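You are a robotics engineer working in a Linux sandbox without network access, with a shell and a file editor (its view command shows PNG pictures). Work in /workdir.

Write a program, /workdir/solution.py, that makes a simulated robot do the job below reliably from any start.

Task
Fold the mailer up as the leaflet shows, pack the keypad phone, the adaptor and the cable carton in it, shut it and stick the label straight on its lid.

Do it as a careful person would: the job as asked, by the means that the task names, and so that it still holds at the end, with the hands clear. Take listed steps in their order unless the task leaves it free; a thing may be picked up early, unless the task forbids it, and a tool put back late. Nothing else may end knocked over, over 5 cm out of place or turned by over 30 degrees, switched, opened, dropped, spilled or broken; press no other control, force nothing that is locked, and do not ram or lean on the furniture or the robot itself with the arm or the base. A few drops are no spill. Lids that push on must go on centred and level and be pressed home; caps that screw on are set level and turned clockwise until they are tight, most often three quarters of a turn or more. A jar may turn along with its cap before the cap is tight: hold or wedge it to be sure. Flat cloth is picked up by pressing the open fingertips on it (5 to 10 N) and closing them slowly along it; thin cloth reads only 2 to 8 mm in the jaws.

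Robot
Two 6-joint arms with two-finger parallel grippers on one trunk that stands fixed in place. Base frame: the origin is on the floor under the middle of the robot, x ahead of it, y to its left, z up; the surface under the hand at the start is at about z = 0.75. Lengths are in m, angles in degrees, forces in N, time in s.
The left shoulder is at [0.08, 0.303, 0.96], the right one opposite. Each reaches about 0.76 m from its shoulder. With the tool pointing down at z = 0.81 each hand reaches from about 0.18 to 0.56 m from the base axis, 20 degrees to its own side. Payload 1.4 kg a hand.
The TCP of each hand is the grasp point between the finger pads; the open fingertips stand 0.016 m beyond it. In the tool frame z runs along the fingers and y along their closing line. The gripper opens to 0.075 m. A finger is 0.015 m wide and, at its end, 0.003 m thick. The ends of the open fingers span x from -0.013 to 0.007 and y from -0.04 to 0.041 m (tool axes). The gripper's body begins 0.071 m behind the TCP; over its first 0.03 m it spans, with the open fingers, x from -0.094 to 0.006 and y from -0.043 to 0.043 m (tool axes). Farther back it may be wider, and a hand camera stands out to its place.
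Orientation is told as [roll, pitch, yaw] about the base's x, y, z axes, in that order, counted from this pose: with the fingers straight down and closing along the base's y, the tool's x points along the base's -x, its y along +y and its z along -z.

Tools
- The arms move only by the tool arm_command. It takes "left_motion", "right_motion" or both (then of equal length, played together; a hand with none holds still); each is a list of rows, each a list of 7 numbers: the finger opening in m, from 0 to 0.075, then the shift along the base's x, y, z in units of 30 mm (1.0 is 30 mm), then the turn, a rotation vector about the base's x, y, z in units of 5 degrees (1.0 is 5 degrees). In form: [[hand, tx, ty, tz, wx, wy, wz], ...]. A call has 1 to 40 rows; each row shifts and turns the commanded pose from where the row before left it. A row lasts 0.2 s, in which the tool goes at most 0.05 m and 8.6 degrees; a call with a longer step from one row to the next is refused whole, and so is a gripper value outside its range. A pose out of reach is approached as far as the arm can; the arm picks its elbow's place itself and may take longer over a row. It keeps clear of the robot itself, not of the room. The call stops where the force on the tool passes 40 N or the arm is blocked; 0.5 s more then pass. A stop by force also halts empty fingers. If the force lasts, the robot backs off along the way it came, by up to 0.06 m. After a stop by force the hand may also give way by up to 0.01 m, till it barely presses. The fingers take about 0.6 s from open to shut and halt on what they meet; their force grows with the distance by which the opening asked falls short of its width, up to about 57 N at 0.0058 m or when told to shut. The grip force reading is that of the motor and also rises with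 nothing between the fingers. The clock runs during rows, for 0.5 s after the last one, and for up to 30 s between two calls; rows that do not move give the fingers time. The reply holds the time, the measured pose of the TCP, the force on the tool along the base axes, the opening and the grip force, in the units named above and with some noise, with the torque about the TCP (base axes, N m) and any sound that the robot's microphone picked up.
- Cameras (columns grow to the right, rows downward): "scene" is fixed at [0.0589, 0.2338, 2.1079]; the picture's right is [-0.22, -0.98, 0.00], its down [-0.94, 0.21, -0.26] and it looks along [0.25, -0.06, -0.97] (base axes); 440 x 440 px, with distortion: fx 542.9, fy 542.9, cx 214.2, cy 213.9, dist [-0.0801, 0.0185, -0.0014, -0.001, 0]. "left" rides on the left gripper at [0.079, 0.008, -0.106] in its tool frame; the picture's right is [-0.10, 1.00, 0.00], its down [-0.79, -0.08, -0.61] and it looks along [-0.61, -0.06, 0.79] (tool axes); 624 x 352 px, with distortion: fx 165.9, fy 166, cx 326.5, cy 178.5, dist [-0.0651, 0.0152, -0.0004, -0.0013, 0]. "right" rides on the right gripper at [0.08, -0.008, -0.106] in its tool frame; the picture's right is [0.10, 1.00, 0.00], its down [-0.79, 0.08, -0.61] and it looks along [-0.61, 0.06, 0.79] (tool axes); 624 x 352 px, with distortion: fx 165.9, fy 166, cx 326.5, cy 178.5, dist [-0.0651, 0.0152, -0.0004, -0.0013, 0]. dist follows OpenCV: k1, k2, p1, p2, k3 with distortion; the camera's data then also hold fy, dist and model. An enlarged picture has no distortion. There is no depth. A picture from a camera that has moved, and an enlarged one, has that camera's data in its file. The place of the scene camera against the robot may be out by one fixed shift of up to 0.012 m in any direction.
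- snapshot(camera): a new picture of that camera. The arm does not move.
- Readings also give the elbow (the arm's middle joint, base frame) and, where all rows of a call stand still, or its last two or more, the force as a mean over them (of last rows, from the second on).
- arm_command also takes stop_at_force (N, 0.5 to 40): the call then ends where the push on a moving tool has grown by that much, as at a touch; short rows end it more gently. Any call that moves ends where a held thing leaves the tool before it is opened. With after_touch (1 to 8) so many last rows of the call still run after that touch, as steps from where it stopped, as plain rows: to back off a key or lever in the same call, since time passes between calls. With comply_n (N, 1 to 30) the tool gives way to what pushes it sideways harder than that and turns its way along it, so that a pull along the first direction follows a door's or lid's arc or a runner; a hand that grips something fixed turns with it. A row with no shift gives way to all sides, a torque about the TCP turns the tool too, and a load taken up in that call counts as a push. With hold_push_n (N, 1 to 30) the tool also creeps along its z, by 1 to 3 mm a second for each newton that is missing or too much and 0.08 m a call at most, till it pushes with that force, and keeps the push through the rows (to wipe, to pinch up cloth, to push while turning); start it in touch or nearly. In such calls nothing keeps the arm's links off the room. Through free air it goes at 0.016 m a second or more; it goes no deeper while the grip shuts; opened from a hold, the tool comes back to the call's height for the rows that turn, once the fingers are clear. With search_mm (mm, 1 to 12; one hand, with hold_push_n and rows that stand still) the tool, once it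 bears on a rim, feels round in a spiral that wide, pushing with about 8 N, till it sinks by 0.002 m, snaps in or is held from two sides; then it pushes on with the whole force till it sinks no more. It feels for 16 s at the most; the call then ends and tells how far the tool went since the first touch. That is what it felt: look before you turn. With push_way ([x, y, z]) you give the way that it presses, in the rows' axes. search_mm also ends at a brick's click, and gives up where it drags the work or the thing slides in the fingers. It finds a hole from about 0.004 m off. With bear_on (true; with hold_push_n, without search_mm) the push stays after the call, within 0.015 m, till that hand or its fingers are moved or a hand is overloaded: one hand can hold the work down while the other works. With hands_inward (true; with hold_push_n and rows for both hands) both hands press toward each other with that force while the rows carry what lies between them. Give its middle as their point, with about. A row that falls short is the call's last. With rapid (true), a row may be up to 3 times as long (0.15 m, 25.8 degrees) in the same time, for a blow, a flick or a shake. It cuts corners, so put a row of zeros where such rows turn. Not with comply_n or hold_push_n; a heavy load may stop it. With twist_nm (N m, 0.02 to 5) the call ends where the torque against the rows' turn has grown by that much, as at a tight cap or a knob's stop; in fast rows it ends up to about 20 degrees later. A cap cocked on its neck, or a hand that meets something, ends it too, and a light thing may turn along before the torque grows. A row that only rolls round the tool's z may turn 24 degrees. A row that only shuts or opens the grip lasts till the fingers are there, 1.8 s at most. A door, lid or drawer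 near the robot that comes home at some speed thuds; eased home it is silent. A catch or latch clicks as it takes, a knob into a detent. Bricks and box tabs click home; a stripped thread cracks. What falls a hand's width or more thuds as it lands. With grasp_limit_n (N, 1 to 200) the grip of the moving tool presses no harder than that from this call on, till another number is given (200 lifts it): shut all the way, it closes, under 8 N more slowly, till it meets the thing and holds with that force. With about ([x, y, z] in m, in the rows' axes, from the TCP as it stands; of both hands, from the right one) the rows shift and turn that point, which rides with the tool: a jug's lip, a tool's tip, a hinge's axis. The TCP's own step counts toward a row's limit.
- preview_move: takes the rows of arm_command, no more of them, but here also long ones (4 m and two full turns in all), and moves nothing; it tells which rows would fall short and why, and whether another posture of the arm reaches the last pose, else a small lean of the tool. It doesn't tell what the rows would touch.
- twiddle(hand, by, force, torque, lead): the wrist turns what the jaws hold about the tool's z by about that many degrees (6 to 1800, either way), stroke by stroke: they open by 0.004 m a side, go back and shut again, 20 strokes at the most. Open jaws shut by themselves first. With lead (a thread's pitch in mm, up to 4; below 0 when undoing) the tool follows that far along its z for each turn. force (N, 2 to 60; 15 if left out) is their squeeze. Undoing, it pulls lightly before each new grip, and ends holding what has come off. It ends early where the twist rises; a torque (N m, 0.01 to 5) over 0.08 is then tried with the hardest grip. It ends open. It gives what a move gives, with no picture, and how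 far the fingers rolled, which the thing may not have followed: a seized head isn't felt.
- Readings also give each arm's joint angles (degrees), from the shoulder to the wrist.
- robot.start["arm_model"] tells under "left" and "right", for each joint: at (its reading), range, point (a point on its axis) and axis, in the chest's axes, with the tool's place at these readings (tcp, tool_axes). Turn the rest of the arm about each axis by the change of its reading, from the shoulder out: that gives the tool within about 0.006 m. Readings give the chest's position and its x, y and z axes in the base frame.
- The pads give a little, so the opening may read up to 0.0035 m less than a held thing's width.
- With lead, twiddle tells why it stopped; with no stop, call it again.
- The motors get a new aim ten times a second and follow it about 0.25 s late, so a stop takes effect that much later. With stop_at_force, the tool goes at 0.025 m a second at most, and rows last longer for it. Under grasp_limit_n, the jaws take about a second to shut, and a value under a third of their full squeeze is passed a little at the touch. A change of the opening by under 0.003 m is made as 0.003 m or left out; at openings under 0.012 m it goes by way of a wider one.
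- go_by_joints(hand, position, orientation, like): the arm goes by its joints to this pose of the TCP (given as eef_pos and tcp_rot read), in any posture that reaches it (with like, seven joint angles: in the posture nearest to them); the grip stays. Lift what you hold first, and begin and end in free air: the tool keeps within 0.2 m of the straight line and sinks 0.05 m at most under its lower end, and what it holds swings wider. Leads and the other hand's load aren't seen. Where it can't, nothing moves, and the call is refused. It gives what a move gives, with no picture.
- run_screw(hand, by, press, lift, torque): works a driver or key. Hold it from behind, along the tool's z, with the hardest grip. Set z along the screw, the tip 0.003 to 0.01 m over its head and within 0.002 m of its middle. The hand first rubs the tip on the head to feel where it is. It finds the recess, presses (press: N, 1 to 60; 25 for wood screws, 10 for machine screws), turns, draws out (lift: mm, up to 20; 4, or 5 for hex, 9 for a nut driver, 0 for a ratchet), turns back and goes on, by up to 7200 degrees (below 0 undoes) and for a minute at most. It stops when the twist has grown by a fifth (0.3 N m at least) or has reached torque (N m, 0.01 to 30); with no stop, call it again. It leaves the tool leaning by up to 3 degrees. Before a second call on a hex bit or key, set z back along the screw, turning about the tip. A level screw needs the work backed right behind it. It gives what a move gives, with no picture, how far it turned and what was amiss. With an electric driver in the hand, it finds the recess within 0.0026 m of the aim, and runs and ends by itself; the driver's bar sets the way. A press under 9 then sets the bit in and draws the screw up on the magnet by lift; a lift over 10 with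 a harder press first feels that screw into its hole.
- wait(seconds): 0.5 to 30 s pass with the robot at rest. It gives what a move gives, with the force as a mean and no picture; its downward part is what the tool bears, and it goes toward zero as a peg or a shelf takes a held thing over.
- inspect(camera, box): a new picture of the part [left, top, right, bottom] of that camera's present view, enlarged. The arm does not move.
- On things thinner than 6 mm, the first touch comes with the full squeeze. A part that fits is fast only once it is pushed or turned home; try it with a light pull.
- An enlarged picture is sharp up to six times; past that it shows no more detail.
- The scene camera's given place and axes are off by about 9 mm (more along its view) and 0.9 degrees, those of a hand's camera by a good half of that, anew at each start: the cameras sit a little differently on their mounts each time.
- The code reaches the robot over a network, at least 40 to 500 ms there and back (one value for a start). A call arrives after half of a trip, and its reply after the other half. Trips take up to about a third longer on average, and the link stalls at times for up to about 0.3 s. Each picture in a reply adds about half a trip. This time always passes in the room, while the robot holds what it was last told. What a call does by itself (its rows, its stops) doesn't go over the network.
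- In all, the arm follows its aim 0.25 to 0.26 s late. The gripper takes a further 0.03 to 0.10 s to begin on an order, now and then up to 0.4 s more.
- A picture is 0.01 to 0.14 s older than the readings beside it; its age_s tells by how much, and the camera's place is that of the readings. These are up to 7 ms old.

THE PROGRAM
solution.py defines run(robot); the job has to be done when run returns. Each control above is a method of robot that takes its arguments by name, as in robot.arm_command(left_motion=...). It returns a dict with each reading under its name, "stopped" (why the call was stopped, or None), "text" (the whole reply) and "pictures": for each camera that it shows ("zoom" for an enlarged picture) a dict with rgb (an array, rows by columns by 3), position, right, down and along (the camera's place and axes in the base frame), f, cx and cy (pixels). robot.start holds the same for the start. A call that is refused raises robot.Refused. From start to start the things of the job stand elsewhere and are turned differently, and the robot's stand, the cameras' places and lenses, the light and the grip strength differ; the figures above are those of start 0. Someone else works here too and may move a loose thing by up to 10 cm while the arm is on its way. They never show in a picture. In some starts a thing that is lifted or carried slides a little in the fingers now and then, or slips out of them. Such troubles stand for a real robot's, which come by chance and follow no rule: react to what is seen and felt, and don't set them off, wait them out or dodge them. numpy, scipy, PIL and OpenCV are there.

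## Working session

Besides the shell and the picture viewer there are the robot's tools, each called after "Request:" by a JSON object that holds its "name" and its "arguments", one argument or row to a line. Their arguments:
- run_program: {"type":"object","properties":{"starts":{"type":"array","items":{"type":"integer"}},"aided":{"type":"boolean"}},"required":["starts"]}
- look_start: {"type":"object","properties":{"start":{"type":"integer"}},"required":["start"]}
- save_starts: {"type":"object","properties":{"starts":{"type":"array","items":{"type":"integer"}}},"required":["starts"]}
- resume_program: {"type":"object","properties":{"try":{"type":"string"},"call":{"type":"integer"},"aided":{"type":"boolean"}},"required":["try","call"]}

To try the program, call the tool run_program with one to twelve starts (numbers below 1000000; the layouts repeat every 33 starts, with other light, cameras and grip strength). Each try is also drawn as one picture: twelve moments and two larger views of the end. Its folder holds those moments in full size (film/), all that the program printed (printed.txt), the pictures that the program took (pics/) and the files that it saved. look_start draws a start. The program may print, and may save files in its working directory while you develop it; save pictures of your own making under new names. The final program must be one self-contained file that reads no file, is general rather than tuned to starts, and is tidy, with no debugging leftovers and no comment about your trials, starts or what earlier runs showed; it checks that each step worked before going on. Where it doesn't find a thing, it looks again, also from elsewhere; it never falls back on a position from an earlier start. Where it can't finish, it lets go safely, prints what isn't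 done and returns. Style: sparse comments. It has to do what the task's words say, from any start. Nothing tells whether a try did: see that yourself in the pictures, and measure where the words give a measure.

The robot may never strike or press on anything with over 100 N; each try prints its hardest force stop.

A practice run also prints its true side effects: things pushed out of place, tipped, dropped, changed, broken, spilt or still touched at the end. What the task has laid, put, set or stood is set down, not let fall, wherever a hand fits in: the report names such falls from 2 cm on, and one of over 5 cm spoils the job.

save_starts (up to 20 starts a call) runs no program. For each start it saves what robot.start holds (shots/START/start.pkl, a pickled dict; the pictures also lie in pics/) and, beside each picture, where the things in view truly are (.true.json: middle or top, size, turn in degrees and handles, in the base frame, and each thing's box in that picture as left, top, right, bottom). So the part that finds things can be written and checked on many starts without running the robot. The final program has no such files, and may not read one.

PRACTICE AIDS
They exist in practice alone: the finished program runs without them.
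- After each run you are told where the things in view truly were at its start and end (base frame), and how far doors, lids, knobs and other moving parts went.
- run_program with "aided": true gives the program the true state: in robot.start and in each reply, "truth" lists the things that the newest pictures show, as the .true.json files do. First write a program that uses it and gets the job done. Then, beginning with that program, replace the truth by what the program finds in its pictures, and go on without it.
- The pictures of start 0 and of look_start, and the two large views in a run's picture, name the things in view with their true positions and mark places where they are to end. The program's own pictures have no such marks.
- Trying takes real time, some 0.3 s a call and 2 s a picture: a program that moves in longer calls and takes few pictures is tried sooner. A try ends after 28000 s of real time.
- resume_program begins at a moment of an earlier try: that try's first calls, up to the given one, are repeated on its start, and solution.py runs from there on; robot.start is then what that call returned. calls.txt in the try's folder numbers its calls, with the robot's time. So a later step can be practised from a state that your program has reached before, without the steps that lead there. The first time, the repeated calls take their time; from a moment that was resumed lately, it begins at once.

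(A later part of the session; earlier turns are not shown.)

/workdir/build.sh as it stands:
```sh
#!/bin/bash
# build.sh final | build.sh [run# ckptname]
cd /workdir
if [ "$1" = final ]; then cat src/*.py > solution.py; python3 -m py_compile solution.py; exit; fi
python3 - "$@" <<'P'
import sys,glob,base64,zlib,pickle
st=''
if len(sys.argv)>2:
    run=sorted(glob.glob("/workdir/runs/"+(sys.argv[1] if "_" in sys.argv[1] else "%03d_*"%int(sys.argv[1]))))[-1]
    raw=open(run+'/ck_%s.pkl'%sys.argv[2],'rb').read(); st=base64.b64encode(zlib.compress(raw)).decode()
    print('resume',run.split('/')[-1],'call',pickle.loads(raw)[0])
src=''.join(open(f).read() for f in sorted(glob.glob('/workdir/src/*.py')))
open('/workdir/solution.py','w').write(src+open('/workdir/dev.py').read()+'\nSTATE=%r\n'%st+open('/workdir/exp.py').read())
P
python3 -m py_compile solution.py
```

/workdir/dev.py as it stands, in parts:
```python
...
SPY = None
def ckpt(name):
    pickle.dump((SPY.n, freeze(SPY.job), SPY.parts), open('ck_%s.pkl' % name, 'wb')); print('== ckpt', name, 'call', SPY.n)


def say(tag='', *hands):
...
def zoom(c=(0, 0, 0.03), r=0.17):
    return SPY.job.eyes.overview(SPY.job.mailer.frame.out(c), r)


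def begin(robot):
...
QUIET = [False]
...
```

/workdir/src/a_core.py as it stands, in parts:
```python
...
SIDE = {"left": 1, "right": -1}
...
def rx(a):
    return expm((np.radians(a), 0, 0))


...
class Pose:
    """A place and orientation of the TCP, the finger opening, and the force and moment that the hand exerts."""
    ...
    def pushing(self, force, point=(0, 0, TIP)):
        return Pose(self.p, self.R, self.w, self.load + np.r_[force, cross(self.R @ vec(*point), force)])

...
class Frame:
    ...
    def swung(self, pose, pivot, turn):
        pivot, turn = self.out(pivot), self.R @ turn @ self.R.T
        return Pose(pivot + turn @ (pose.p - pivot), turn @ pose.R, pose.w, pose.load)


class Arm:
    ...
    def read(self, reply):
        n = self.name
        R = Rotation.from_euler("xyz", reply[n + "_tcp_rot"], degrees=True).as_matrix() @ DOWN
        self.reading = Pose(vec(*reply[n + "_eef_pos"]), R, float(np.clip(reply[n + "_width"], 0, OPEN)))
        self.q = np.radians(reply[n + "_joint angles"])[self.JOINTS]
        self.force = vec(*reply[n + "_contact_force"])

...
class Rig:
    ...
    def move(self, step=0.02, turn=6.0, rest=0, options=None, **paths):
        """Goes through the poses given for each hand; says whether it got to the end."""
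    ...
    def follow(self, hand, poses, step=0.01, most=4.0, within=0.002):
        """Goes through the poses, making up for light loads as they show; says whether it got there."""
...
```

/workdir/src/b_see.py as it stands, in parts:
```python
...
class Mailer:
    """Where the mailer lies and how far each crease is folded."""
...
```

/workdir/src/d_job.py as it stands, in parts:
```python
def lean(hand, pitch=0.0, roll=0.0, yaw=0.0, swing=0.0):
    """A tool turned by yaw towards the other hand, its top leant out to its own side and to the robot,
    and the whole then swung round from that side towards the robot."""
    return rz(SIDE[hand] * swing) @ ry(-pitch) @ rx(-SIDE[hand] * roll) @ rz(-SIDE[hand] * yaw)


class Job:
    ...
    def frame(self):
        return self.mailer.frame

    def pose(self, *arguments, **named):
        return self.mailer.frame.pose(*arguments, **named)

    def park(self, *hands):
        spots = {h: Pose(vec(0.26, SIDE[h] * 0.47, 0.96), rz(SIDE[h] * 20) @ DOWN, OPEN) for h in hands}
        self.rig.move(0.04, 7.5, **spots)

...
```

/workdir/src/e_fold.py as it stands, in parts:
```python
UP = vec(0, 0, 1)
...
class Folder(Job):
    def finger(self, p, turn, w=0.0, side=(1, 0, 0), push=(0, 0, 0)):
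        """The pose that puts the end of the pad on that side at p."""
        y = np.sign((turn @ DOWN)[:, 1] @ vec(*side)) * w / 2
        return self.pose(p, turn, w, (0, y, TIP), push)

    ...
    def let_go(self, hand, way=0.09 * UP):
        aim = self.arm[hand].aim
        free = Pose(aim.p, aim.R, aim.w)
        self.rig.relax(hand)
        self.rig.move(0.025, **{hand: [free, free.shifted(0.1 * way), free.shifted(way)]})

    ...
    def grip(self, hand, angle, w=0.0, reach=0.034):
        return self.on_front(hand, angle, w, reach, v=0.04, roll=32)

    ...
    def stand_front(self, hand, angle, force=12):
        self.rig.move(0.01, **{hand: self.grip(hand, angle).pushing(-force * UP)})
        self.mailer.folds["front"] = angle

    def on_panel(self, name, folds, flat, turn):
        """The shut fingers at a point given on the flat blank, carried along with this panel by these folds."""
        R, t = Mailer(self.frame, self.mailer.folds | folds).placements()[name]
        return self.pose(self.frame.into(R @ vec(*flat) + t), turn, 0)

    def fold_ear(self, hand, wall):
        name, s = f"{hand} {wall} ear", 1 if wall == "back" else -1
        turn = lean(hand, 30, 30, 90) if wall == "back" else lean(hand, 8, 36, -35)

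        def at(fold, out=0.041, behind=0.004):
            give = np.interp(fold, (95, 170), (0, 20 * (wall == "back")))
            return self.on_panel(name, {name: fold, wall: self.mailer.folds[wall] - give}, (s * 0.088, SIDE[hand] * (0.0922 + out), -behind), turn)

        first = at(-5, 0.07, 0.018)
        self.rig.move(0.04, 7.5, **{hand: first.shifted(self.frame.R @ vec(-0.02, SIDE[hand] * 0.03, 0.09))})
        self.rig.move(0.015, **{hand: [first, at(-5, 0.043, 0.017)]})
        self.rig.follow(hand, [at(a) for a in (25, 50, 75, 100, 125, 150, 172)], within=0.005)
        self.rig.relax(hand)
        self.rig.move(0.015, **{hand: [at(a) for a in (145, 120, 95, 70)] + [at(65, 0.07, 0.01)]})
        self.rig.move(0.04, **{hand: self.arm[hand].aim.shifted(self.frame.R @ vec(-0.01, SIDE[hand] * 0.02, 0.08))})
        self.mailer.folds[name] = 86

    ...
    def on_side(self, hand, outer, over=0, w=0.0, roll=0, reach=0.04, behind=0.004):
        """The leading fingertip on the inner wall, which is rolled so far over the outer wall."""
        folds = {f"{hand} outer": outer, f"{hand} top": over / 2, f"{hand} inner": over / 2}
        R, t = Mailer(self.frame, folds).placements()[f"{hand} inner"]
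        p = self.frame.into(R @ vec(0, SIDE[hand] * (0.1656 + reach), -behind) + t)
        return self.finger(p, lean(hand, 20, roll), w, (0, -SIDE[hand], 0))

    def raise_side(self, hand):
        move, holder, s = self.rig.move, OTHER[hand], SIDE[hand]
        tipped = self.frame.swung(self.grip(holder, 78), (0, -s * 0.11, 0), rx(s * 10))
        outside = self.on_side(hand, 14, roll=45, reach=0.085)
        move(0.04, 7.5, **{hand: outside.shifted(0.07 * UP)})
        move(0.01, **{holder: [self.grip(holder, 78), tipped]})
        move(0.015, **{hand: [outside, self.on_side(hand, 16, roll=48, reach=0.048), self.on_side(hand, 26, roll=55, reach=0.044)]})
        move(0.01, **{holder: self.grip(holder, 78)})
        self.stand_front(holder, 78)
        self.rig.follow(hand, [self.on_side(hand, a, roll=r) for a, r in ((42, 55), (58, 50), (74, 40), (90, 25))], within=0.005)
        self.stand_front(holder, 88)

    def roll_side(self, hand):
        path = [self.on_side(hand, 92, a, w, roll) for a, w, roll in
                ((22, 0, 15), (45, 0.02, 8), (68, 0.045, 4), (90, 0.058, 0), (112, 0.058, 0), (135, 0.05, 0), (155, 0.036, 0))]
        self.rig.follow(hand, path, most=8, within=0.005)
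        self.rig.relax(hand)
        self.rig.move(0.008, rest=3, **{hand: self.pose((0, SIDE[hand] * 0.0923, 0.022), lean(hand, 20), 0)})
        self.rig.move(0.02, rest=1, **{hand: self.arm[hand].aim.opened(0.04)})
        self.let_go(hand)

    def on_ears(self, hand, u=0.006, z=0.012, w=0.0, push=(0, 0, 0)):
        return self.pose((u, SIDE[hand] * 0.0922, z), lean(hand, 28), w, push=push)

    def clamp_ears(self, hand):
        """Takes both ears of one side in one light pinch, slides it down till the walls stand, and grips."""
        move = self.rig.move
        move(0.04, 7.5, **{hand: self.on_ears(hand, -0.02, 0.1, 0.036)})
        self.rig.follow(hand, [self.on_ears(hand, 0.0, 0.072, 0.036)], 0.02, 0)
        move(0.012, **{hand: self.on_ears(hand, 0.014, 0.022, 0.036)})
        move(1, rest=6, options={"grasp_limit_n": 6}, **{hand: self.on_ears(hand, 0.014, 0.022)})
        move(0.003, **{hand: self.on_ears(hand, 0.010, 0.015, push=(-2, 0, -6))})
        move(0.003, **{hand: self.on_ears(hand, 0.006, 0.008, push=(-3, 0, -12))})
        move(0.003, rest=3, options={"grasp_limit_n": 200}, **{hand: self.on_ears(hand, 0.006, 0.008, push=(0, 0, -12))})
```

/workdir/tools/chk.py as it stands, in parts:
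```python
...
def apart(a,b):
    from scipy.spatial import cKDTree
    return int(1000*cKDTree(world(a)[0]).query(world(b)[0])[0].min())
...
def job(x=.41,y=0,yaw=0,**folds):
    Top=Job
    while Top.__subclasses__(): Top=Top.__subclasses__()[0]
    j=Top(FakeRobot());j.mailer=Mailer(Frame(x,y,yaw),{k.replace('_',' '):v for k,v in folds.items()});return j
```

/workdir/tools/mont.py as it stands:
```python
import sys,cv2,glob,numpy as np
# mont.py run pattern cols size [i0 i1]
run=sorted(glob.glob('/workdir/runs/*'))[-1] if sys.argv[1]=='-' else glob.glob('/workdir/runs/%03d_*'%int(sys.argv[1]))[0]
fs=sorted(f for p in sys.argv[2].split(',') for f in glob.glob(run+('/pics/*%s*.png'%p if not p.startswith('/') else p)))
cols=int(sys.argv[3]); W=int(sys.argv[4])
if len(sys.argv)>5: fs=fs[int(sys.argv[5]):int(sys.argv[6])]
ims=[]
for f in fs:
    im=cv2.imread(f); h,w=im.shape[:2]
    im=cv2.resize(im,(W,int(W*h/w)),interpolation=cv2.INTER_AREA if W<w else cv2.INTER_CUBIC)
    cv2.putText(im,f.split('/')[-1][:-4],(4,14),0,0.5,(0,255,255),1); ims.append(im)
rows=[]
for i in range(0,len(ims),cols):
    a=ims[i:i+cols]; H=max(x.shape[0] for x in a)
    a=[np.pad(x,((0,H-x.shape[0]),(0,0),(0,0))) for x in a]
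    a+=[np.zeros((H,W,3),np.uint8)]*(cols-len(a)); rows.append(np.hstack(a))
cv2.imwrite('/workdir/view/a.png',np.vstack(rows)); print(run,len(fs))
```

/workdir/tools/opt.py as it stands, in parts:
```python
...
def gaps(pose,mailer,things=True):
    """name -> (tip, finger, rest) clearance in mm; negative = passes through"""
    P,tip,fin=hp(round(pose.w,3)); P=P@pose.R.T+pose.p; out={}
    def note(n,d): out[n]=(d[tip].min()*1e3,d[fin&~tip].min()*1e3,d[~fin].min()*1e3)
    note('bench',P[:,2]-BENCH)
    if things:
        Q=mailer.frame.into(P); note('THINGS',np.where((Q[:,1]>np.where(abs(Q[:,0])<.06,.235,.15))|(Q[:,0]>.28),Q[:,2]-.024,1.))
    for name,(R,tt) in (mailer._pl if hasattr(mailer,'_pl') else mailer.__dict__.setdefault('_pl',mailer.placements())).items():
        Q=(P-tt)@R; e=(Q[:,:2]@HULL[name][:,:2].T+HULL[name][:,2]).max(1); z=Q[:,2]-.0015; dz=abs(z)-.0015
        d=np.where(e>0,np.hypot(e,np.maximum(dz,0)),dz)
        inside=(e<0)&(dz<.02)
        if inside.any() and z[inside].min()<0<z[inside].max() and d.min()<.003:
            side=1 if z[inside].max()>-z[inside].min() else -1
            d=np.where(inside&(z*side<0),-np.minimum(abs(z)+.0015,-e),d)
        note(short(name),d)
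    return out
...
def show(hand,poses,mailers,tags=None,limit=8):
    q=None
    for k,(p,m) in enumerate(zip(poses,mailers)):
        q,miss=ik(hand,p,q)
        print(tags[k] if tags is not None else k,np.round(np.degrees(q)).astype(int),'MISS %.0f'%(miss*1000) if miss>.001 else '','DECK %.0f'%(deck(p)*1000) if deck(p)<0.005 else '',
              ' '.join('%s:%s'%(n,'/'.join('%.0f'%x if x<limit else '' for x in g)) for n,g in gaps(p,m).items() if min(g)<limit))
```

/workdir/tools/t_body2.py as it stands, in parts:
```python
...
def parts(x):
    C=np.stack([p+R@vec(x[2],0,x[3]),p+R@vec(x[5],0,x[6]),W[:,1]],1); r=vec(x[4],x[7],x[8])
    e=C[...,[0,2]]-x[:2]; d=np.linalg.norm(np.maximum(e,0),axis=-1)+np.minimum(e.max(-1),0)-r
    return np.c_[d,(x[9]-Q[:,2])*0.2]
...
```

```bash
cd /workdir; python3 - <<'E'
s=open('src/e_fold.py').read()
s=s.replace('''**{hand: self.on_ears(hand, 0.014, 0.022)})
''','''**{hand: self.on_ears(hand, 0.014, 0.022)})
''')
open('src/e_fold.py','w').write(s)
E
cat > exp.py <<'E'
def run(robot):
    j=begin(robot)
    j.fold_ear('right','back'); say('be'); ckpt('be'); j.fold_ear('right','front'); say('fe'); j.stand_front('left',90); ckpt('ears')
E
./build.sh 54 held; python3 tools/mont.py 54 zoom 2 600 1 3
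```

```text
resume 054_start22 call 138
/workdir/runs/054_start22 2
```

Request:
{"name": "resume_program", "arguments": {
  "try": "054_start22",
  "call": 138,
  "aided": true
}}

```text
start 22: the program ran to its end; ended at 293 s after 28 calls; force stops 0; side effects: mp box front is still touched; picture: runs/055_start22/film.png
truly, at the start (base frame, m): mailer middle [0.383, -0.005, 0.751], turned -96.0 degrees; keypad phone middle [0.407, 0.303, 0.758], turned 165.0 degrees; mailer inside top [0.387, -0.005, 0.753], turned -96.0 degrees; adaptor middle [0.557, 0.204, 0.761], turned -84.0 degrees; cable carton middle [0.68, 0.129, 0.759], turned 166.0 degrees; label middle [0.544, -0.313, 0.825], turned -106.0 degrees; mailer right front ear middle [0.287, -0.111, 0.751], turned to -0.0 degrees (shut 90.0, open 0.0); mailer right outer wall middle [0.369, -0.132, 0.751], turned to -0.0 degrees (shut 90.0, open 0.0); mailer right wall top middle [0.365, -0.166, 0.751], turned to 0.0 degrees (shut 90.0, open 0.0); mailer front wall middle [0.299, 0.005, 0.751], turned to -0.0 degrees (shut 90.0, open 0.0); mailer right inner wall middle [0.361, -0.2, 0.751], turned to 0.0 degrees (shut 90.0, open 0.0); mailer right back ear middle [0.454, -0.13, 0.751], turned to 0.0 degrees (shut 90.0, open 0.0); mailer back wall middle [0.468, -0.014, 0.751], turned to -0.0 degrees (shut 90.0, open 0.0); mailer left front ear middle [0.313, 0.12, 0.751], turned to -0.0 degrees (shut 90.0, open 0.0); mailer left wall top middle [0.401, 0.157, 0.751], turned to 0.0 degrees (shut 90.0, open 0.0); mailer left inner wall middle [0.405, 0.191, 0.751], turned to 0.0 degrees (shut 90.0, open 0.0)
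truly, at the end (base frame, m): mailer middle [0.418, 0.02, 0.751], turned -90.0 degrees; keypad phone middle [0.405, 0.312, 0.758], turned 164.0 degrees; mailer inside top [0.422, 0.019, 0.753], turned -90.0 degrees; adaptor middle [0.557, 0.204, 0.761], turned -84.0 degrees; cable carton middle [0.68, 0.129, 0.759], turned 166.0 degrees; label middle [0.544, -0.313, 0.825], turned -106.0 degrees; mailer front wall middle [0.365, 0.02, 0.783], turned to 91.4 degrees (shut 90.0, open 0.0); mailer left front ear middle [0.365, 0.136, 0.782], turned to 0.4 degrees (shut 90.0, open 0.0); mailer left outer wall middle [0.418, 0.147, 0.752], turned to 0.4 degrees (shut 90.0, open 0.0); mailer right front ear middle [0.364, -0.097, 0.782], turned to -1.5 degrees (shut 90.0, open 0.0); mailer back wall middle [0.488, 0.019, 0.779], turned to 59.5 degrees (shut 90.0, open 0.0); mailer left wall top middle [0.419, 0.182, 0.752], turned to 0.0 degrees (shut 90.0, open 0.0); mailer right wall top middle [0.417, -0.143, 0.752], turned to 0.5 degrees (shut 90.0, open 0.0); mailer right inner wall middle [0.417, -0.177, 0.752], turned to 0.8 degrees (shut 90.0, open 0.0); mailer right back ear middle [0.467, -0.077, 0.789], turned to 79.3 degrees (shut 90.0, open 0.0); mailer right outer wall middle [0.418, -0.108, 0.752], turned to 0.0 degrees (shut 90.0, open 0.0)
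truly, parts that move: mailer right front ear turns from 90 (shut) to 0 (open) degrees: -0 at the start, -1.5 to 0.2 on the way, -1.5 at the end; mailer right outer wall turns from 90 (shut) to 0 (open) degrees: -0 at the start, -0.8 to 0.1 on the way, 0 at the end; mailer right wall top turns from 90 (shut) to 0 (open) degrees: 0 at the start, -0.9 to 0.6 on the way, 0.5 at the end; mailer front wall turns from 90 (shut) to 0 (open) degrees: -0 at the start, -0 to 91.4 on the way, 91.4 at the end; mailer right inner wall turns from 90 (shut) to 0 (open) degrees: 0 at the start, 0 to 0.9 on the way, 0.8 at the end; mailer right back ear turns from 90 (shut) to 0 (open) degrees: 0 at the start, -5.7 to 149.7 on the way, 79.3 at the end; mailer back wall turns from 90 (shut) to 0 (open) degrees: -0 at the start, -0 to 99.1 on the way, 59.5 at the end; mailer left front ear turns from 90 (shut) to 0 (open) degrees: -0 at the start, -0 to 0.4 on the way, 0.4 at the end
139 fold_ear+9 R[66 -192 119] F[-2 0 1] w0 m[11 -4 1] -0 bw=77 fw=83 lbe=-6 rbe=-6
140 fold_ear+10 R[87 -137 33] F[-2 -2 2] w0 m[11 -4 1] -0 bw=77 fw=83 rbe=-6
141 follow+4 R[56 -137 40] F[4 0 -2] w0 m[11 -4 1] -0 bw=95 fw=83 rbe=11
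142 follow+4 R[45 -135 45] F[5 -3 -1] w0 m[11 -4 4] -0 t3 bw=98 fw=86 rbe=18
143 follow+4 R[40 -132 46] F[4 -7 0] w0 m[10 -4 5] -0 t3 bw=99 fw=87 rbe=19
144 follow+4 R[36 -123 44] F[4 -11 1] w0 m[4 4 3] 1 t2 bw=98 fw=88 rbe=20
145 follow+4 R[40 -116 41] F[0 -11 3] w0 m[3 10 1] 2 bw=96 fw=87 rbe=22
146 follow+4 R[32 -44 40] F[-2 -2 0] w0 m[6 17 1] 5 bw=66 fw=87 rbe=130
147 follow+4 R[60 -41 42] F[-2 -2 1] w0 m[6 17 1] 5 bw=58 fw=87 rbe=150
148 follow+4 R[63 -46 42] F[-2 0 2] w0 m[6 17 1] 5 bw=54 fw=87 rbe=145
149 follow+4 R[63 -51 39] F[0 0 2] w0 m[6 17 1] 5 bw=53 fw=87 rbe=141
150 fold_ear+13 R[ 3 -132 47] F[1 2 -1] w0 m[6 17 1] 5 bw=59 fw=87 rbe=79
151 fold_ear+14 R[-6 -151 129] F[0 1 -2] w0 m[6 17 1] 5 bw=59 fw=87 lbe=-6 rbe=79
151 be m[6 17 1] 5 bw=59 fw=87 lbe=-6 rbe=79
== ckpt be call 151
152 fold_ear+9 R[-102 -191 123] F[1 -1 0] w0 m[6 17 1] 5 bw=59 fw=87 lbe=-6 rbe=79
153 fold_ear+10 R[-80 -132 36] F[-1 -1 2] w0 m[6 16 1] 5 bw=59 fw=87 lbe=-6
154 follow+4 R[-45 -133 37] F[-3 0 1] w0 m[6 16 1] 5 bw=59 fw=87 rbe=79
155 follow+4 R[-28 -121 38] F[-1 -1 2] w0 m[6 16 1] 5 bw=59 fw=87 rbe=79
156 follow+4 R[-20 -108 41] F[-2 -2 0] w0 m[6 16 1] 5 bw=59 fw=87 rbe=79
157 follow+4 R[-14 -91 41] F[-1 -1 2] w0 m[6 16 1] 5 bw=59 fw=87 rbe=79
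158 follow+4 R[-22 -74 39] F[-1 -1 1] w0 m[6 16 1] 5 bw=59 fw=87 rbe=79
159 follow+4 R[-35 -60 36] F[3 0 -2] w0 m[6 16 1] 5 bw=59 fw=87 rbe=79
160 follow+4 R[-37 -53 38] F[1 1 0] w0 m[6 16 1] 5 bw=59 fw=87 rbe=79 rfe=-2
161 follow+4 R[-38 -53 38] F[2 -1 2] w0 m[6 16 1] 5 bw=59 fw=87 rbe=79 rfe=-2
162 follow+4 R[-38 -52 38] F[4 -1 2] w0 m[6 16 1] 5 bw=59 fw=87 rbe=79 rfe=-2
163 follow+4 R[-39 -52 38] F[5 -2 2] w0 m[6 16 1] 4 bw=59 fw=87 rbe=79 rfe=-2
164 fold_ear+13 R[ 2 -131 42] F[-1 0 0] w0 m[6 16 1] 4 bw=59 fw=87 rbe=79 rfe=-2
165 fold_ear+14 R[-9 -151 123] F[1 0 -1] w0 m[6 15 1] 4 bw=59 fw=87 rbe=79 rfe=-2
165 fe m[6 15 1] 4 bw=59 fw=87 rbe=79 rfe=-2
166 stand_fro+1 L[-61 50 31] F[-2 4 14] w2 g56 m[7 10 1] 3 bw=60 fw=91 rbe=79 rfe=-2
== ckpt ears call 166
```

```bash
cd /workdir; grep -n -A32 "ckpt held" runs/046*/printed.txt | cut -c1-150
```

```text
12:== ckpt held call 137
13-138 fold_ear+8 L[65 192 115] F[-2 0 0] w0 m[11 -4 1] -0 bw=70 fw=82
14-139 fold_ear+9 L[88 150 26] F[0 4 2] w0 m[11 -4 1] -0 bw=67 fw=82 lbe=-3
15-140 follow+4 L[62 146 35] F[2 1 0] w0 m[11 -4 1] -0 bw=74 fw=82 lbe=23
16-141 follow+4 L[44 128 41] F[1 4 1] w0 m[11 -4 1] -0 bw=72 fw=82 lbe=56
17-142 follow+4 L[31 108 45] F[2 1 -2] w0 m[11 -4 1] -0 bw=73 fw=82 lbe=80
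18-143 follow+4 L[25 94 49] F[1 1 -2] w0 m[11 -4 1] -0 bw=71 fw=82 lbe=96
19-144 follow+4 L[26 81 48] F[-1 2 0] w0 m[11 -4 1] -0 bw=66 fw=82 lbe=112
20-145 follow+4 L[31 67 45] F[-2 1 1] w0 m[11 -4 1] -0 bw=62 fw=82 lbe=126 l=2
21-146 follow+4 L[43 56 42] F[-2 2 1] w0 m[11 -4 1] -0 bw=57 fw=82 lbe=142 l=2
22-147 fold_ear+12 L[20 144 46] F[1 -1 0] w0 m[11 -4 1] -0 bw=52 fw=82 lbe=71
23-148 fold_ear+13 L[12 166 128] F[1 0 -1] w0 m[11 -4 1] -0 bw=52 fw=82 lbe=71
24-149 fold_ear+8 L[-98 192 120] F[0 -1 0] w0 m[11 -4 1] -0 bw=52 fw=83
25-150 fold_ear+9 L[-78 133 33] F[1 1 -2] w0 m[11 -4 1] -0 bw=52 fw=83 lbe=71
26-151 follow+4 L[-51 131 35] F[-3 2 0] w0 m[11 -4 1] -0 bw=52 fw=83 lbe=71 lfe=20
27-152 follow+4 L[-37 125 37] F[-3 1 0] w0 m[11 -4 1] -0 bw=52 fw=83 lbe=71 lfe=38
28-153 follow+4 L[-20 115 37] F[-5 1 2] w0 m[11 -4 1] -0 bw=52 fw=83 lbe=71 lfe=60
29-154 follow+4 L[-15 103 39] F[-2 1 0] w0 m[11 -4 1] -0 bw=52 fw=83 lbe=71 lfe=81
30-155 follow+4 L[-14 83 41] F[-1 3 0] w0 m[11 -4 1] -0 bw=52 fw=83 lbe=71 lfe=109
31-156 follow+4 L[-20 68 40] F[2 1 -1] w0 m[11 -4 1] -0 bw=52 fw=83 lbe=71 lfe=131
32-157 follow+4 L[-32 57 40] F[3 0 -1] w0 m[11 -4 1] -0 bw=52 fw=83 lbe=71 lfe=155
33-158 fold_ear+12 L[-10 146 38] F[-2 0 0] w0 m[11 -4 1] -0 bw=52 fw=83 lbe=71 lfe=80
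34-159 fold_ear+13 L[-21 165 118] F[-1 0 0] w0 m[11 -4 1] -0 bw=52 fw=83 lbe=71 lfe=80
35-   track [411.  14.] -0.9 {'back': 52, 'left back ear': 78, 'left front ear': 80} 0.62
36-161 seen m[11 -4 1] -0 bw=52 fw=83 lbe=71 lfe=80
37-== ckpt ears call 161
```

```bash
cd /workdir; cat > exp.py <<'E'
def run(robot):
    j=begin(robot)
    j.stand_front('right',90)
    j.clamp_ears('left'); zoom()
    j.rig.move(0.01,rest=1,right=j.grip('right',90,0.03)); j.let_go('right'); j.park('right'); say('alone','left'); ckpt('clamp'); zoom()
    robot.wait(seconds=10); say('later','left')
E
./build.sh 53 ears
```

```text
resume 053_start22 call 167
```

Request:
{"name": "resume_program", "arguments": {
  "try": "053_start22",
  "call": 167,
  "aided": true
}}

```text
start 22: the program ran to its end; ended at 337 s after 15 calls; force stops 0; side effects: mp box is still touched; mp box left front ear is still touched; mp box left back ear is still touched; mp box lid is still touched; picture: runs/056_start22/film.png
truly, at the start (base frame, m): mailer middle [0.383, -0.005, 0.751], turned -96.0 degrees; keypad phone middle [0.407, 0.303, 0.758], turned 165.0 degrees; mailer inside top [0.387, -0.005, 0.753], turned -96.0 degrees; adaptor middle [0.557, 0.204, 0.761], turned -84.0 degrees; cable carton middle [0.68, 0.129, 0.759], turned 166.0 degrees; label middle [0.544, -0.313, 0.825], turned -106.0 degrees; mailer right front ear middle [0.287, -0.111, 0.751], turned to -0.0 degrees (shut 90.0, open 0.0); mailer right outer wall middle [0.369, -0.132, 0.751], turned to -0.0 degrees (shut 90.0, open 0.0); mailer right wall top middle [0.365, -0.166, 0.751], turned to 0.0 degrees (shut 90.0, open 0.0); mailer front wall middle [0.299, 0.005, 0.751], turned to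 -0.0 degrees (shut 90.0, open 0.0); mailer right inner wall middle [0.361, -0.2, 0.751], turned to 0.0 degrees (shut 90.0, open 0.0); mailer right back ear middle [0.454, -0.13, 0.751], turned to 0.0 degrees (shut 90.0, open 0.0); mailer back wall middle [0.468, -0.014, 0.751], turned to -0.0 degrees (shut 90.0, open 0.0); mailer left front ear middle [0.313, 0.12, 0.751], turned to -0.0 degrees (shut 90.0, open 0.0); mailer left wall top middle [0.401, 0.157, 0.751], turned to 0.0 degrees (shut 90.0, open 0.0); mailer left inner wall middle [0.405, 0.191, 0.751], turned to 0.0 degrees (shut 90.0, open 0.0)
truly, at the end (base frame, m): mailer middle [0.422, 0.007, 0.751], turned -93.0 degrees; keypad phone middle [0.407, 0.303, 0.758], turned 165.0 degrees; mailer inside top [0.426, 0.007, 0.753], turned -93.0 degrees; adaptor middle [0.557, 0.204, 0.761], turned -84.0 degrees; cable carton middle [0.68, 0.129, 0.759], turned 166.0 degrees; label middle [0.544, -0.313, 0.825], turned -106.0 degrees; mailer left front ear middle [0.396, 0.101, 0.782], turned to 89.6 degrees (shut 90.0, open 0.0); mailer left back ear middle [0.455, 0.098, 0.781], turned to 89.6 degrees (shut 90.0, open 0.0); mailer left outer wall middle [0.428, 0.134, 0.752], turned to 0.1 degrees (shut 90.0, open 0.0); mailer left wall top middle [0.43, 0.169, 0.752], turned to -0.0 degrees (shut 90.0, open 0.0); mailer left inner wall middle [0.431, 0.204, 0.752], turned to -0.0 degrees (shut 90.0, open 0.0); mailer front wall middle [0.368, 0.01, 0.783], turned to 89.6 degrees (shut 90.0, open 0.0); mailer back wall middle [0.475, 0.005, 0.783], turned to 92.4 degrees (shut 90.0, open 0.0); mailer left lid wing middle [0.484, 0.112, 0.867], turned to -0.1 degrees (shut 90.0, open 0.0); mailer lid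 middle [0.479, 0.004, 0.867], turned to -8.5 degrees (shut 90.0, open 0.0); mailer tuck flap middle [0.488, 0.004, 0.946], turned to -0.8 degrees (shut 90.0, open 0.0)
truly, parts that move: mailer right front ear turns from 90 (shut) to 0 (open) degrees: -0 at the start, -0 to 0.1 on the way, 0.1 at the end; mailer right outer wall turns from 90 (shut) to 0 (open) degrees: -0 at the start, -0 to 0.2 on the way, 0.2 at the end; mailer right wall top turns from 90 (shut) to 0 (open) degrees: 0 at the start, -0.9 to 0 on the way, -0.9 at the end; mailer front wall turns from 90 (shut) to 0 (open) degrees: -0 at the start, -0 to 89.6 on the way, 89.6 at the end; mailer right inner wall turns from 90 (shut) to 0 (open) degrees: 0 at the start, 0 to 0.9 on the way, 0.8 at the end; mailer right back ear turns from 90 (shut) to 0 (open) degrees: 0 at the start, -5.6 to 0 on the way, -5.6 at the end; mailer back wall turns from 90 (shut) to 0 (open) degrees: -0 at the start, -0 to 92.6 on the way, 92.4 at the end; mailer left front ear turns from 90 (shut) to 0 (open) degrees: -0 at the start, -0 to 172 on the way, 89.6 at the end
168 stand_fro+1 R[-56 -41 32] F[-2 -1 12] w2 g56 m[11 -4 1] -1 bw=79 fw=89 lbe=87 lfe=96 llwg=2 rbe=-6
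169 clamp_ear+3 L[-21 90 96] F[2 -1 -2] w36 m[11 -4 1] -1 bw=79 fw=90 lbe=87 lfe=96 llwg=2
170 follow+4 L[0 89 69] F[-2 0 1] w36 m[11 -4 1] -1 bw=79 fw=90 lbe=87 lfe=96 llwg=2
171 follow+4 L[-1 92 71] F[1 0 -2] w36 m[11 -4 1] -1 bw=79 fw=90 lbe=87 lfe=96 llwg=2
172 clamp_ear+5 L[12 93 20] F[0 0 0] w36 m[11 -4 1] -1 bw=79 fw=90 lbe=87 lfe=96 llwg=2
173 clamp_ear+6 L[14 93 21] F[-1 2 0] w3 g8 m[11 -4 1] -1 bw=78 fw=90 lbe=91 lfe=91 llwg=2
174 clamp_ear+7 L[6 92 10] F[3 0 9] w3 g9 m[11 -4 1] -1 bw=89 fw=90 lbe=90 lfe=90
175 clamp_ear+8 L[0 93 2] F[4 0 16] w3 g9 m[11 -4 1] -1 bw=92 fw=90 lbe=90 lfe=90
176 clamp_ear+9 L[4 96 5] F[-2 -1 9] w2 g56 m[11 -4 1] -1 bw=92 fw=90 lbe=90 lfe=90
178 run+4 R[-55 -41 32] F[0 0 -1] w30 m[11 -4 1] -1 bw=92 fw=90 lbe=90 lfe=90
179 let_go+4 R[-52 -39 127] F[1 1 -2] w30 m[11 -4 1] -1 bw=92 fw=90 lbe=90 lfe=90 l=-8
180 alone L[4 96 5] F[-2 0 10] w2 g56 m[11 -4 1] -1 bw=92 fw=90 lbe=90 lfe=90 l=-8
== ckpt clamp call 180
181 later L[4 96 5] F[-2 0 10] w2 g56 m[11 -4 2] -1 bw=92 fw=90 lbe=90 lfe=90 l=-8
```

```bash
cd /workdir; python3 - <<'E'
s=open('src/e_fold.py').read()
s=s.replace('''        tipped = self.frame.swung(self.grip(holder, 78), (0, -s * 0.11, 0), rx(s * 10))
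''','''        level = self.on_ears(holder)
        tipped = self.frame.swung(level, (0, -s * 0.11, 0), rx(s * 10))
''').replace("**{holder: [self.grip(holder, 78), tipped]})","**{holder: [level, tipped]})")
s=s.replace('''        move(0.01, **{holder: self.grip(holder, 78)})
        self.stand_front(holder, 78)
''','''        move(0.01, **{holder: [level, level.pushing(-12 * UP)]})
''').replace('''        self.stand_front(holder, 88)
''','')
s=s.replace('''np.interp(fold, (95, 170), (0, 20 * (wall == "back")))''','''np.interp(fold, (95, 170), (0, 20 * loose))''').replace("def fold_ear(self, hand, wall):","def fold_ear(self, hand, wall, loose=False):")
s=s.replace("z), lean(hand, 28), w, push=push)","z), lean(hand, 32), w, push=push)").replace("def on_ears(self, hand, u=0.006, z=0.012,","def on_ears(self, hand, u=0.006, z=0.008,")
s+='''        self.mailer.folds |= {"front": 90, "back": 91}

    def take_ears(self, hand):
        move = self.rig.move
        move(0.04, 7.5, **{hand: self.on_ears(hand, -0.02, 0.1, 0.036)})
        self.rig.follow(hand, [self.on_ears(hand, 0.0, 0.072, 0.036)], 0.02, 0)
        move(0.012, **{hand: self.on_ears(hand, w=0.036)})
        move(0.01, rest=3, **{hand: self.on_ears(hand)})
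        move(0.01, **{hand: self.on_ears(hand, push=-12 * UP)})

    def release(self, hand, w=0.03):
        aim = self.arm[hand].aim
        self.rig.move(0.01, **{hand: Pose(aim.p, aim.R, aim.w)})
        self.rig.move(0.01, rest=1, **{hand: Pose(aim.p, aim.R, w)})
        self.let_go(hand, -0.09 * aim.R[:, 2] + 0.02 * UP)
'''
open('src/e_fold.py','w').write(s)
E
cat > exp.py <<'E'
def run(robot):
    j=begin(robot); j.mailer.folds|={'front':90,'back':91}
    QUIET[0]=True
    j.fold_ear('right','back'); say('be'); j.fold_ear('right','front'); say('fe')
    j.take_ears('right'); say('taken','right'); j.release('left'); say('released','right'); ckpt('right')
    QUIET[0]=False
    j.raise_side('left'); ckpt('up')
    j.roll_side('left'); j.park('left'); ckpt('left'); zoom()
E
./build.sh 56 clamp
```

```text
resume 056_start22 call 180
```

Request:
{"name": "resume_program", "arguments": {
  "try": "056_start22",
  "call": 180,
  "aided": true
}}

```text
start 22: the program ran to its end; ended at 422 s after 56 calls; force stops 0; side effects: mp box right front ear is still touched; mp box right back ear is still touched; picture: runs/057_start22/film.png
truly, at the start (base frame, m): mailer middle [0.383, -0.005, 0.751], turned -96.0 degrees; keypad phone middle [0.407, 0.303, 0.758], turned 165.0 degrees; mailer inside top [0.387, -0.005, 0.753], turned -96.0 degrees; adaptor middle [0.557, 0.204, 0.761], turned -84.0 degrees; cable carton middle [0.68, 0.129, 0.759], turned 166.0 degrees; label middle [0.544, -0.313, 0.825], turned -106.0 degrees; mailer right front ear middle [0.287, -0.111, 0.751], turned to -0.0 degrees (shut 90.0, open 0.0); mailer right outer wall middle [0.369, -0.132, 0.751], turned to -0.0 degrees (shut 90.0, open 0.0); mailer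 right wall top middle [0.365, -0.166, 0.751], turned to 0.0 degrees (shut 90.0, open 0.0); mailer front wall middle [0.299, 0.005, 0.751], turned to -0.0 degrees (shut 90.0, open 0.0); mailer right inner wall middle [0.361, -0.2, 0.751], turned to 0.0 degrees (shut 90.0, open 0.0); mailer right back ear middle [0.454, -0.13, 0.751], turned to 0.0 degrees (shut 90.0, open 0.0); mailer back wall middle [0.468, -0.014, 0.751], turned to -0.0 degrees (shut 90.0, open 0.0); mailer left front ear middle [0.313, 0.12, 0.751], turned to -0.0 degrees (shut 90.0, open 0.0); mailer left wall top middle [0.401, 0.157, 0.751], turned to 0.0 degrees (shut 90.0, open 0.0); mailer left inner wall middle [0.405, 0.191, 0.751], turned to 0.0 degrees (shut 90.0, open 0.0)
truly, at the end (base frame, m): mailer middle [0.436, -0.01, 0.751], turned -97.0 degrees; keypad phone middle [0.407, 0.303, 0.758], turned 165.0 degrees; mailer inside top [0.44, -0.01, 0.753], turned -97.0 degrees; adaptor middle [0.557, 0.204, 0.761], turned -84.0 degrees; cable carton middle [0.68, 0.129, 0.759], turned 166.0 degrees; label middle [0.544, -0.313, 0.825], turned -106.0 degrees; mailer right front ear middle [0.394, -0.097, 0.782], turned to 92.0 degrees (shut 90.0, open 0.0); mailer right back ear middle [0.454, -0.104, 0.781], turned to 92.3 degrees (shut 90.0, open 0.0); mailer right outer wall middle [0.42, -0.136, 0.752], turned to 0.4 degrees (shut 90.0, open 0.0); mailer right wall top middle [0.416, -0.171, 0.752], turned to 0.9 degrees (shut 90.0, open 0.0); mailer front wall middle [0.381, -0.003, 0.783], turned to 89.0 degrees (shut 90.0, open 0.0); mailer right inner wall middle [0.411, -0.205, 0.753], turned to 0.8 degrees (shut 90.0, open 0.0); mailer back wall middle [0.488, -0.016,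 0.783], turned to 91.4 degrees (shut 90.0, open 0.0); mailer right lid wing middle [0.471, -0.122, 0.867], turned to 9.7 degrees (shut 90.0, open 0.0); mailer lid middle [0.488, -0.016, 0.867], turned to -1.4 degrees (shut 90.0, open 0.0); mailer left front ear middle [0.416, 0.086, 0.782], turned to 89.7 degrees (shut 90.0, open 0.0)
truly, parts that move: mailer right front ear turns from 90 (shut) to 0 (open) degrees: -0 at the start, -0 to 160.5 on the way, 92 at the end; mailer right outer wall turns from 90 (shut) to 0 (open) degrees: -0 at the start, -0 to 7.8 on the way, 0.4 at the end; mailer right wall top turns from 90 (shut) to 0 (open) degrees: 0 at the start, -0.9 to 1 on the way, 0.9 at the end; mailer front wall turns from 90 (shut) to 0 (open) degrees: -0 at the start, -0 to 89.6 on the way, 89 at the end; mailer right inner wall turns from 90 (shut) to 0 (open) degrees: 0 at the start, 0 to 0.9 on the way, 0.8 at the end; mailer right back ear turns from 90 (shut) to 0 (open) degrees: 0 at the start, -5.6 to 164.6 on the way, 92.3 at the end; mailer back wall turns from 90 (shut) to 0 (open) degrees: -0 at the start, -0 to 92.4 on the way, 91.4 at the end; mailer left front ear turns from 90 (shut) to 0 (open) degrees: -0 at the start, -0 to 96.4 on the way, 89.7 at the end
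m[11 -4 1] -1 bw=92 fw=90 lbe=90 lfe=90
205 fe m[14 3 1] 0 bw=92 fw=89 lbe=90 lfe=90 rfe=90 rlwg=10
211 taken R[4 -93 4] F[-1 1 14] w2 g56 m[14 1 1] 1 lbe=90 lfe=90 rbe=84 rfe=85
214 released R[5 -93 5] F[0 0 15] w2 g56 m[16 -1 2] 0 bw=92 fw=89 lfe=90 rbe=87 rfe=87 rlwg=10
== ckpt right call 214
215 raise_sid+5 L[2 247 104] F[-3 -1 0] w0 m[16 -1 2] 0 bw=92 fw=89 rbe=87 rfe=87 rlwg=10
216 raise_sid+6 R[7 -95 11] F[1 1 -1] w2 g56 m[12 -5 19] 0 t9 bw=92 fw=89 rbe=88 rfe=88 rlwg=10 row=8
217 raise_sid+7 L[1 203 43] F[-2 -1 1] w0 m[14 -8 18] 0 t9 fw=89 liw=2 low=4 lwt=2 rbe=89 rfe=89 rlwg=10 row=8
218 raise_sid+8 R[2 -93 5] F[-1 0 15] w2 g57 m[13 -4 3] 0 t1 fw=89 liw=8 low=16 lwt=9 rbe=89 rfe=89 rlwg=10 row=2
219 follow+4 L[2 184 67] F[1 2 0] w0 m[13 -4 3] 0 t1 fw=89 liw=10 low=28 lwt=11 rbe=89 rfe=89 rlwg=10
220 follow+4 L[1 157 90] F[4 2 -2] w0 m[13 -4 3] 0 t1 fw=89 lfe=90 liw=7 low=49 lwt=8 rbe=89 rfe=89
221 follow+4 L[-1 131 106] F[2 1 0] w0 m[13 -4 3] 0 t1 lbe=88 lfe=90 liw=6 low=66 lwt=7 rbe=89 rfe=89
222 follow+4 L[-1 101 111] F[2 0 -1] w0 m[13 -4 2] 0 t1 lbe=89 lfe=90 liw=6 llwg=-2 low=82 lwt=7 rbe=89 rfe=89
== ckpt up call 222
223 follow+4 L[-1 86 110] F[1 1 2] w0 m[13 -4 2] 0 lbe=89 lfe=90 liw=11 llwg=-4 low=87 lwt=11 rbe=89 rfe=89
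224 follow+4 L[9 92 109] F[-4 10 4] w20 m[18 -7 3] -3 t1 lbe=89 lfe=90 liw=9 llwg=-4 low=89 lwt=10 rbe=91 rfe=90
225 follow+4 L[25 89 104] F[0 10 7] w44 m[28 -16 2] -8 lbe=90 lfe=90 liw=12 llwg=-6 low=90 lwt=12 rbe=92 rfe=91
226 follow+4 L[30 86 97] F[0 15 10] w57 m[32 -22 1] -9 lbe=90 lfe=90 liw=14 llwg=-5 low=90 lwt=15 rbe=93 rfe=92
227 follow+4 L[-21 52 46] F[3 1 3] w58 m[25 -21 1] -5 fw=89 lbe=91 lfe=91 liw=49 low=90 lwt=64 rbe=93 rfe=92
228 follow+4 L[-17 64 33] F[-2 0 4] w50 m[25 -21 1] -5 fw=89 lbe=90 lfe=91 liw=68 low=90 lwt=65 rbe=93 rfe=92
229 follow+4 L[-12 74 27] F[-2 0 2] w36 m[25 -21 1] -5 fw=89 lbe=90 lfe=91 liw=88 low=90 lwt=65 rbe=92 rfe=92
230 follow+4 L[-8 80 28] F[-2 -2 1] w36 m[25 -21 1] -5 fw=89 lbe=90 lfe=91 liw=96 low=90 lwt=64 rbe=92 rfe=92
231 follow+4 L[-2 84 30] F[-1 -3 -1] w36 m[25 -21 1] -5 fw=89 lbe=90 lfe=91 liw=102 low=90 lwt=64 rbe=92 rfe=92
232 roll_side+5 L[-1 80 28] F[1 -4 10] w8 g56 m[25 -20 1] -5 fw=89 lbe=90 lfe=90 liw=116 low=90 lwt=64 rbe=92 rfe=92
233 roll_side+6 L[0 84 24] F[-1 -2 2] w40 m[25 -20 1] -5 fw=89 lbe=90 lfe=90 liw=108 low=89 lwt=57 rbe=92 rfe=92
234 let_go+4 L[-5 86 110] F[0 0 -1] w40 m[26 -20 1] -5 fw=89 lfe=90 liw=63 low=51 lwt=36 rbe=92 rfe=92
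== ckpt left call 235
```

```bash
cd /workdir
python3 - <<'E'
s=open('tools/opt.py').read()
s=s.replace("Q[:,2]-.024,1.))\n","Q[:,2]-.024,1.)); note('FEEDER',np.maximum(Q[:,2]-.077,np.minimum(Q[:,1]+.25,np.maximum(Q[:,1]+.165,.088-Q[:,0]))))\n")
open('tools/opt.py','w').write(s)
E
cat > /tmp/t.py <<'E'
exec(open('/workdir/tools/opt.py').read())
j=job(.41,.1,0,front=87,back=87,left_front_ear=90,left_back_ear=90)
def ear(hand,wall,fold,turn,out=.041,behind=.004,r=.034):
    name,s=f"{hand} {wall} ear", 1 if wall=='back' else -1
    return j.on_panel(name,{name:fold},(s*(.054+r),SIDE[hand]*(.0922+out),-behind),turn),Mailer(j.frame,j.mailer.folds|{name:max(fold,0)})
for wall,turns in (('back',[(45,15,90),(42,22,75),(40,20,100)]),('front',[(8,36,-35),(8,20,-35),(10,15,-50),(5,15,0)])):
  for t in turns:
    print(wall,t)
    A=[ear('right',wall,-5,lean('right',*t),.046,.024)]+[ear('right',wall,f,lean('right',*t)) for f in (0,45,90,135,168)]
    show('right',*zip(*A),limit=8); print([apart(a[0],j.on_ears('left')) for a in A])
E
python3 /tmp/t.py
```

```text
back (45, 15, 90)
0 [ 41  39 115 -20 104 -62]   FEEDER://2 lid://8 rbear:/-15/ rwing:/-3/-2
1 [ 43  37 120 -21 106 -60]   FEEDER://4 rbear:-8/-4/
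2 [ 47  34 124 -22 109 -57]   FEEDER://5 front://5 rfear://2 rbear:-9/-4/
3 [ 52  36 121 -19 112 -53]   front:/6/ rfear:/7/5 rbear:-3/-2/
4 [ 54  40 112 -14 113 -52]   front://-5 rfear://1 rbear:-0/2/
5 [ 53  43 105 -11 113 -52]   front://5 rfear://8 rbear:2/7/
[111, 109, 101, 75, 44, 29]
back (42, 22, 75)
0 [ 36  37 116 -19  94 -49]   FEEDER://-13 lid:/7/4 rbear:/0/ rwing:/-10/-10
1 [ 39  34 121 -21  96 -47]   FEEDER://-11 rbear:-9/-5/
2 [ 43  31 125 -23  98 -44]   FEEDER://-6 rbear:-9/-5/
3 [ 48  32 123 -21 102 -41]   rbear:-3/-2/
4 [ 50  37 115 -17 103 -39]   front://-2 rfear://2 rbear:0/1/
5 [ 49  40 108 -14 103 -40]   rbear:1/5/
[116, 113, 107, 82, 52, 35]
back (40, 20, 100)
0 [ 38  38 116 -18  96 -72]   rbear:/-8/ rwing:/1/-4
1 [ 41  35 121 -20  98 -70]   rbear:-9/-4/
2 [ 45  32 125 -21 101 -67]   rfear://8 rbear:-9/-4/
3 [ 50  34 123 -18 104 -63]   rbear:-3/-2/
4 [ 52  38 115 -14 105 -62]   front://1 rfear://-1 rbear:0/3/
5 [ 51  41 108 -11 105 -62]   front://5 rbear:1/5/
[114, 112, 106, 82, 52, 35]
front (8, 36, -35)
0 [ 26  27 132  -3  61  64]   FEEDER://-11
1 [ 24  30 126   1  61  63]   FEEDER://-8 rfear:-5/-2/
2 [ 24  34 117   6  60  62]   FEEDER://-7 rfear:0/3/
3 [ 26  38 110   8  62  65]   rfear:-1/3/ rwing://6
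4 [ 31  39 109   6  63  70]   rfear:-2/1/ rwing:/5/-6
5 [ 34  38 112   3  65  73]   front:5/-2/ rfear:-3/-4/ rwing://5
[187, 180, 170, 144, 114, 100]
front (8, 20, -35)
0 [ 33  25 124  13  77  68]   FEEDER://4
1 [ 31  28 118  16  77  67]   FEEDER://6 rfear:-5/-3/
2 [ 30  33 109  21  77  65]   rfear:-0/1/
3 [ 32  38 101  24  77  67]   rfear:-2/-0/ rwing:/7/-4
4 [36 39 98 24 78 71]   rfear:-2/-1/ rwing:/4/-11
5 [ 39  38 101  22  79  74]   front:5/-1/ rfear:-3/-5/ rwing://8
[175, 171, 161, 133, 102, 90]
front (10, 15, -50)
0 [ 35  23 126  14  83  85]   FEEDER://8
1 [ 33  26 120  17  83  83]   rfear:-4/-1/
2 [ 32  31 112  21  82  81]   rfear:1/1/
3 [ 34  36 103  24  83  83]   rfear:-2/-1/ rwing://7
4 [ 38  38 100  25  84  87]   rfear:-2/-2/ rwing://-1
5 [ 41  37 102  24  85  90]   front:5/-2/ rfear:-3/-5/
[163, 156, 140, 110, 83, 79]
front (5, 15, 0)
0 [ 37  29 112  25  81  37]   rfear:/7/
1 [ 35  33 106  28  81  35]   rfear:-12/-8/
2 [33 38 96 33 80 34]   rfear:-4/-2/ rwing://3
3 [35 44 87 37 81 35]   lid:/5/-11 rfear:1/1/ rwing:/-6/-14
4 [39 46 82 38 81 39]   lid:/2/-5 rfear:-2/-2/ rwing:/1/-7
5 [42 45 85 37 82 42]   front:6/5/ rfear:-3/-3/
[159, 156, 148, 121, 90, 76]
```

```bash
cd /workdir; python3 - <<'E'
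s=open('src/e_fold.py').read()
s=s.replace('''        turn = lean(hand, 30, 30, 90) if wall == "back" else lean(hand, 8, 36, -35)
''','')
s=s.replace('''            give = np''','''            turn = lean(hand, np.interp(fold, (45, 110), (46, 33)), 22, 90) if wall == "back" else lean(hand, 12, 25, -55)
            give = np''')
s=s.replace("return self.finger(p, lean(hand, 20, roll), w, (0, -SIDE[hand], 0))","return self.finger(p, lean(hand, 32, roll), w, (0, -SIDE[hand], 0))")
s=s.replace("self.pose((0, SIDE[hand] * 0.0923, 0.022), lean(hand, 20), 0)","self.pose((0, SIDE[hand] * 0.0923, 0.022), lean(hand, 32), 0)")
a=s.index("        move(0.003, **{hand: self.on_ears(hand, 0.010, 0.015"); b=s.index("    def take_ears")
s=s[:a]+'''        for k in np.arange(1, 9):
            move(0.003, **{hand: self.on_ears(hand, 0.014 - 0.001 * k, 0.022 - 0.0013 * k, push=(-1, 0, -2))})
            if SPY.parts["mailer back wall"]["now"] > 85:
                break
        move(0.003, rest=3, options={"grasp_limit_n": 200}, **{hand: self.arm[hand].aim})
        self.ears_at = 0.014 - 0.001 * k, 0.022 - 0.0013 * k
        move(0.003, **{hand: self.on_ears(hand, *self.ears_at, push=(0, 0, -12))})
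        self.mailer.folds |= {"front": 86, "back": 86}

'''+s[b:]
s=s.replace("def on_ears(self, hand, u=0.006, z=0.008,","def on_ears(self, hand, u=0.006, z=0.012,")
open('src/e_fold.py','w').write(s)
E
cat > exp.py <<'E'
def run(robot):
    j=begin(robot)
    j.stand_front('right',87)
    j.clamp_ears('left')
    QUIET[0]=True
    j.release('right'); say('alone','left'); ckpt('clamp')
    j.fold_ear('right','back'); say('be'); j.fold_ear('right','front'); say('fe')
    j.take_ears('right'); say('taken','right'); j.release('left'); say('released','right'); ckpt('right')
    j.raise_side('left'); say('up'); ckpt('up')
    QUIET[0]=False
    j.roll_side('left'); j.park('left'); ckpt('left'); zoom()
E
./build.sh 53 ears
```

```text
resume 053_start22 call 167
```

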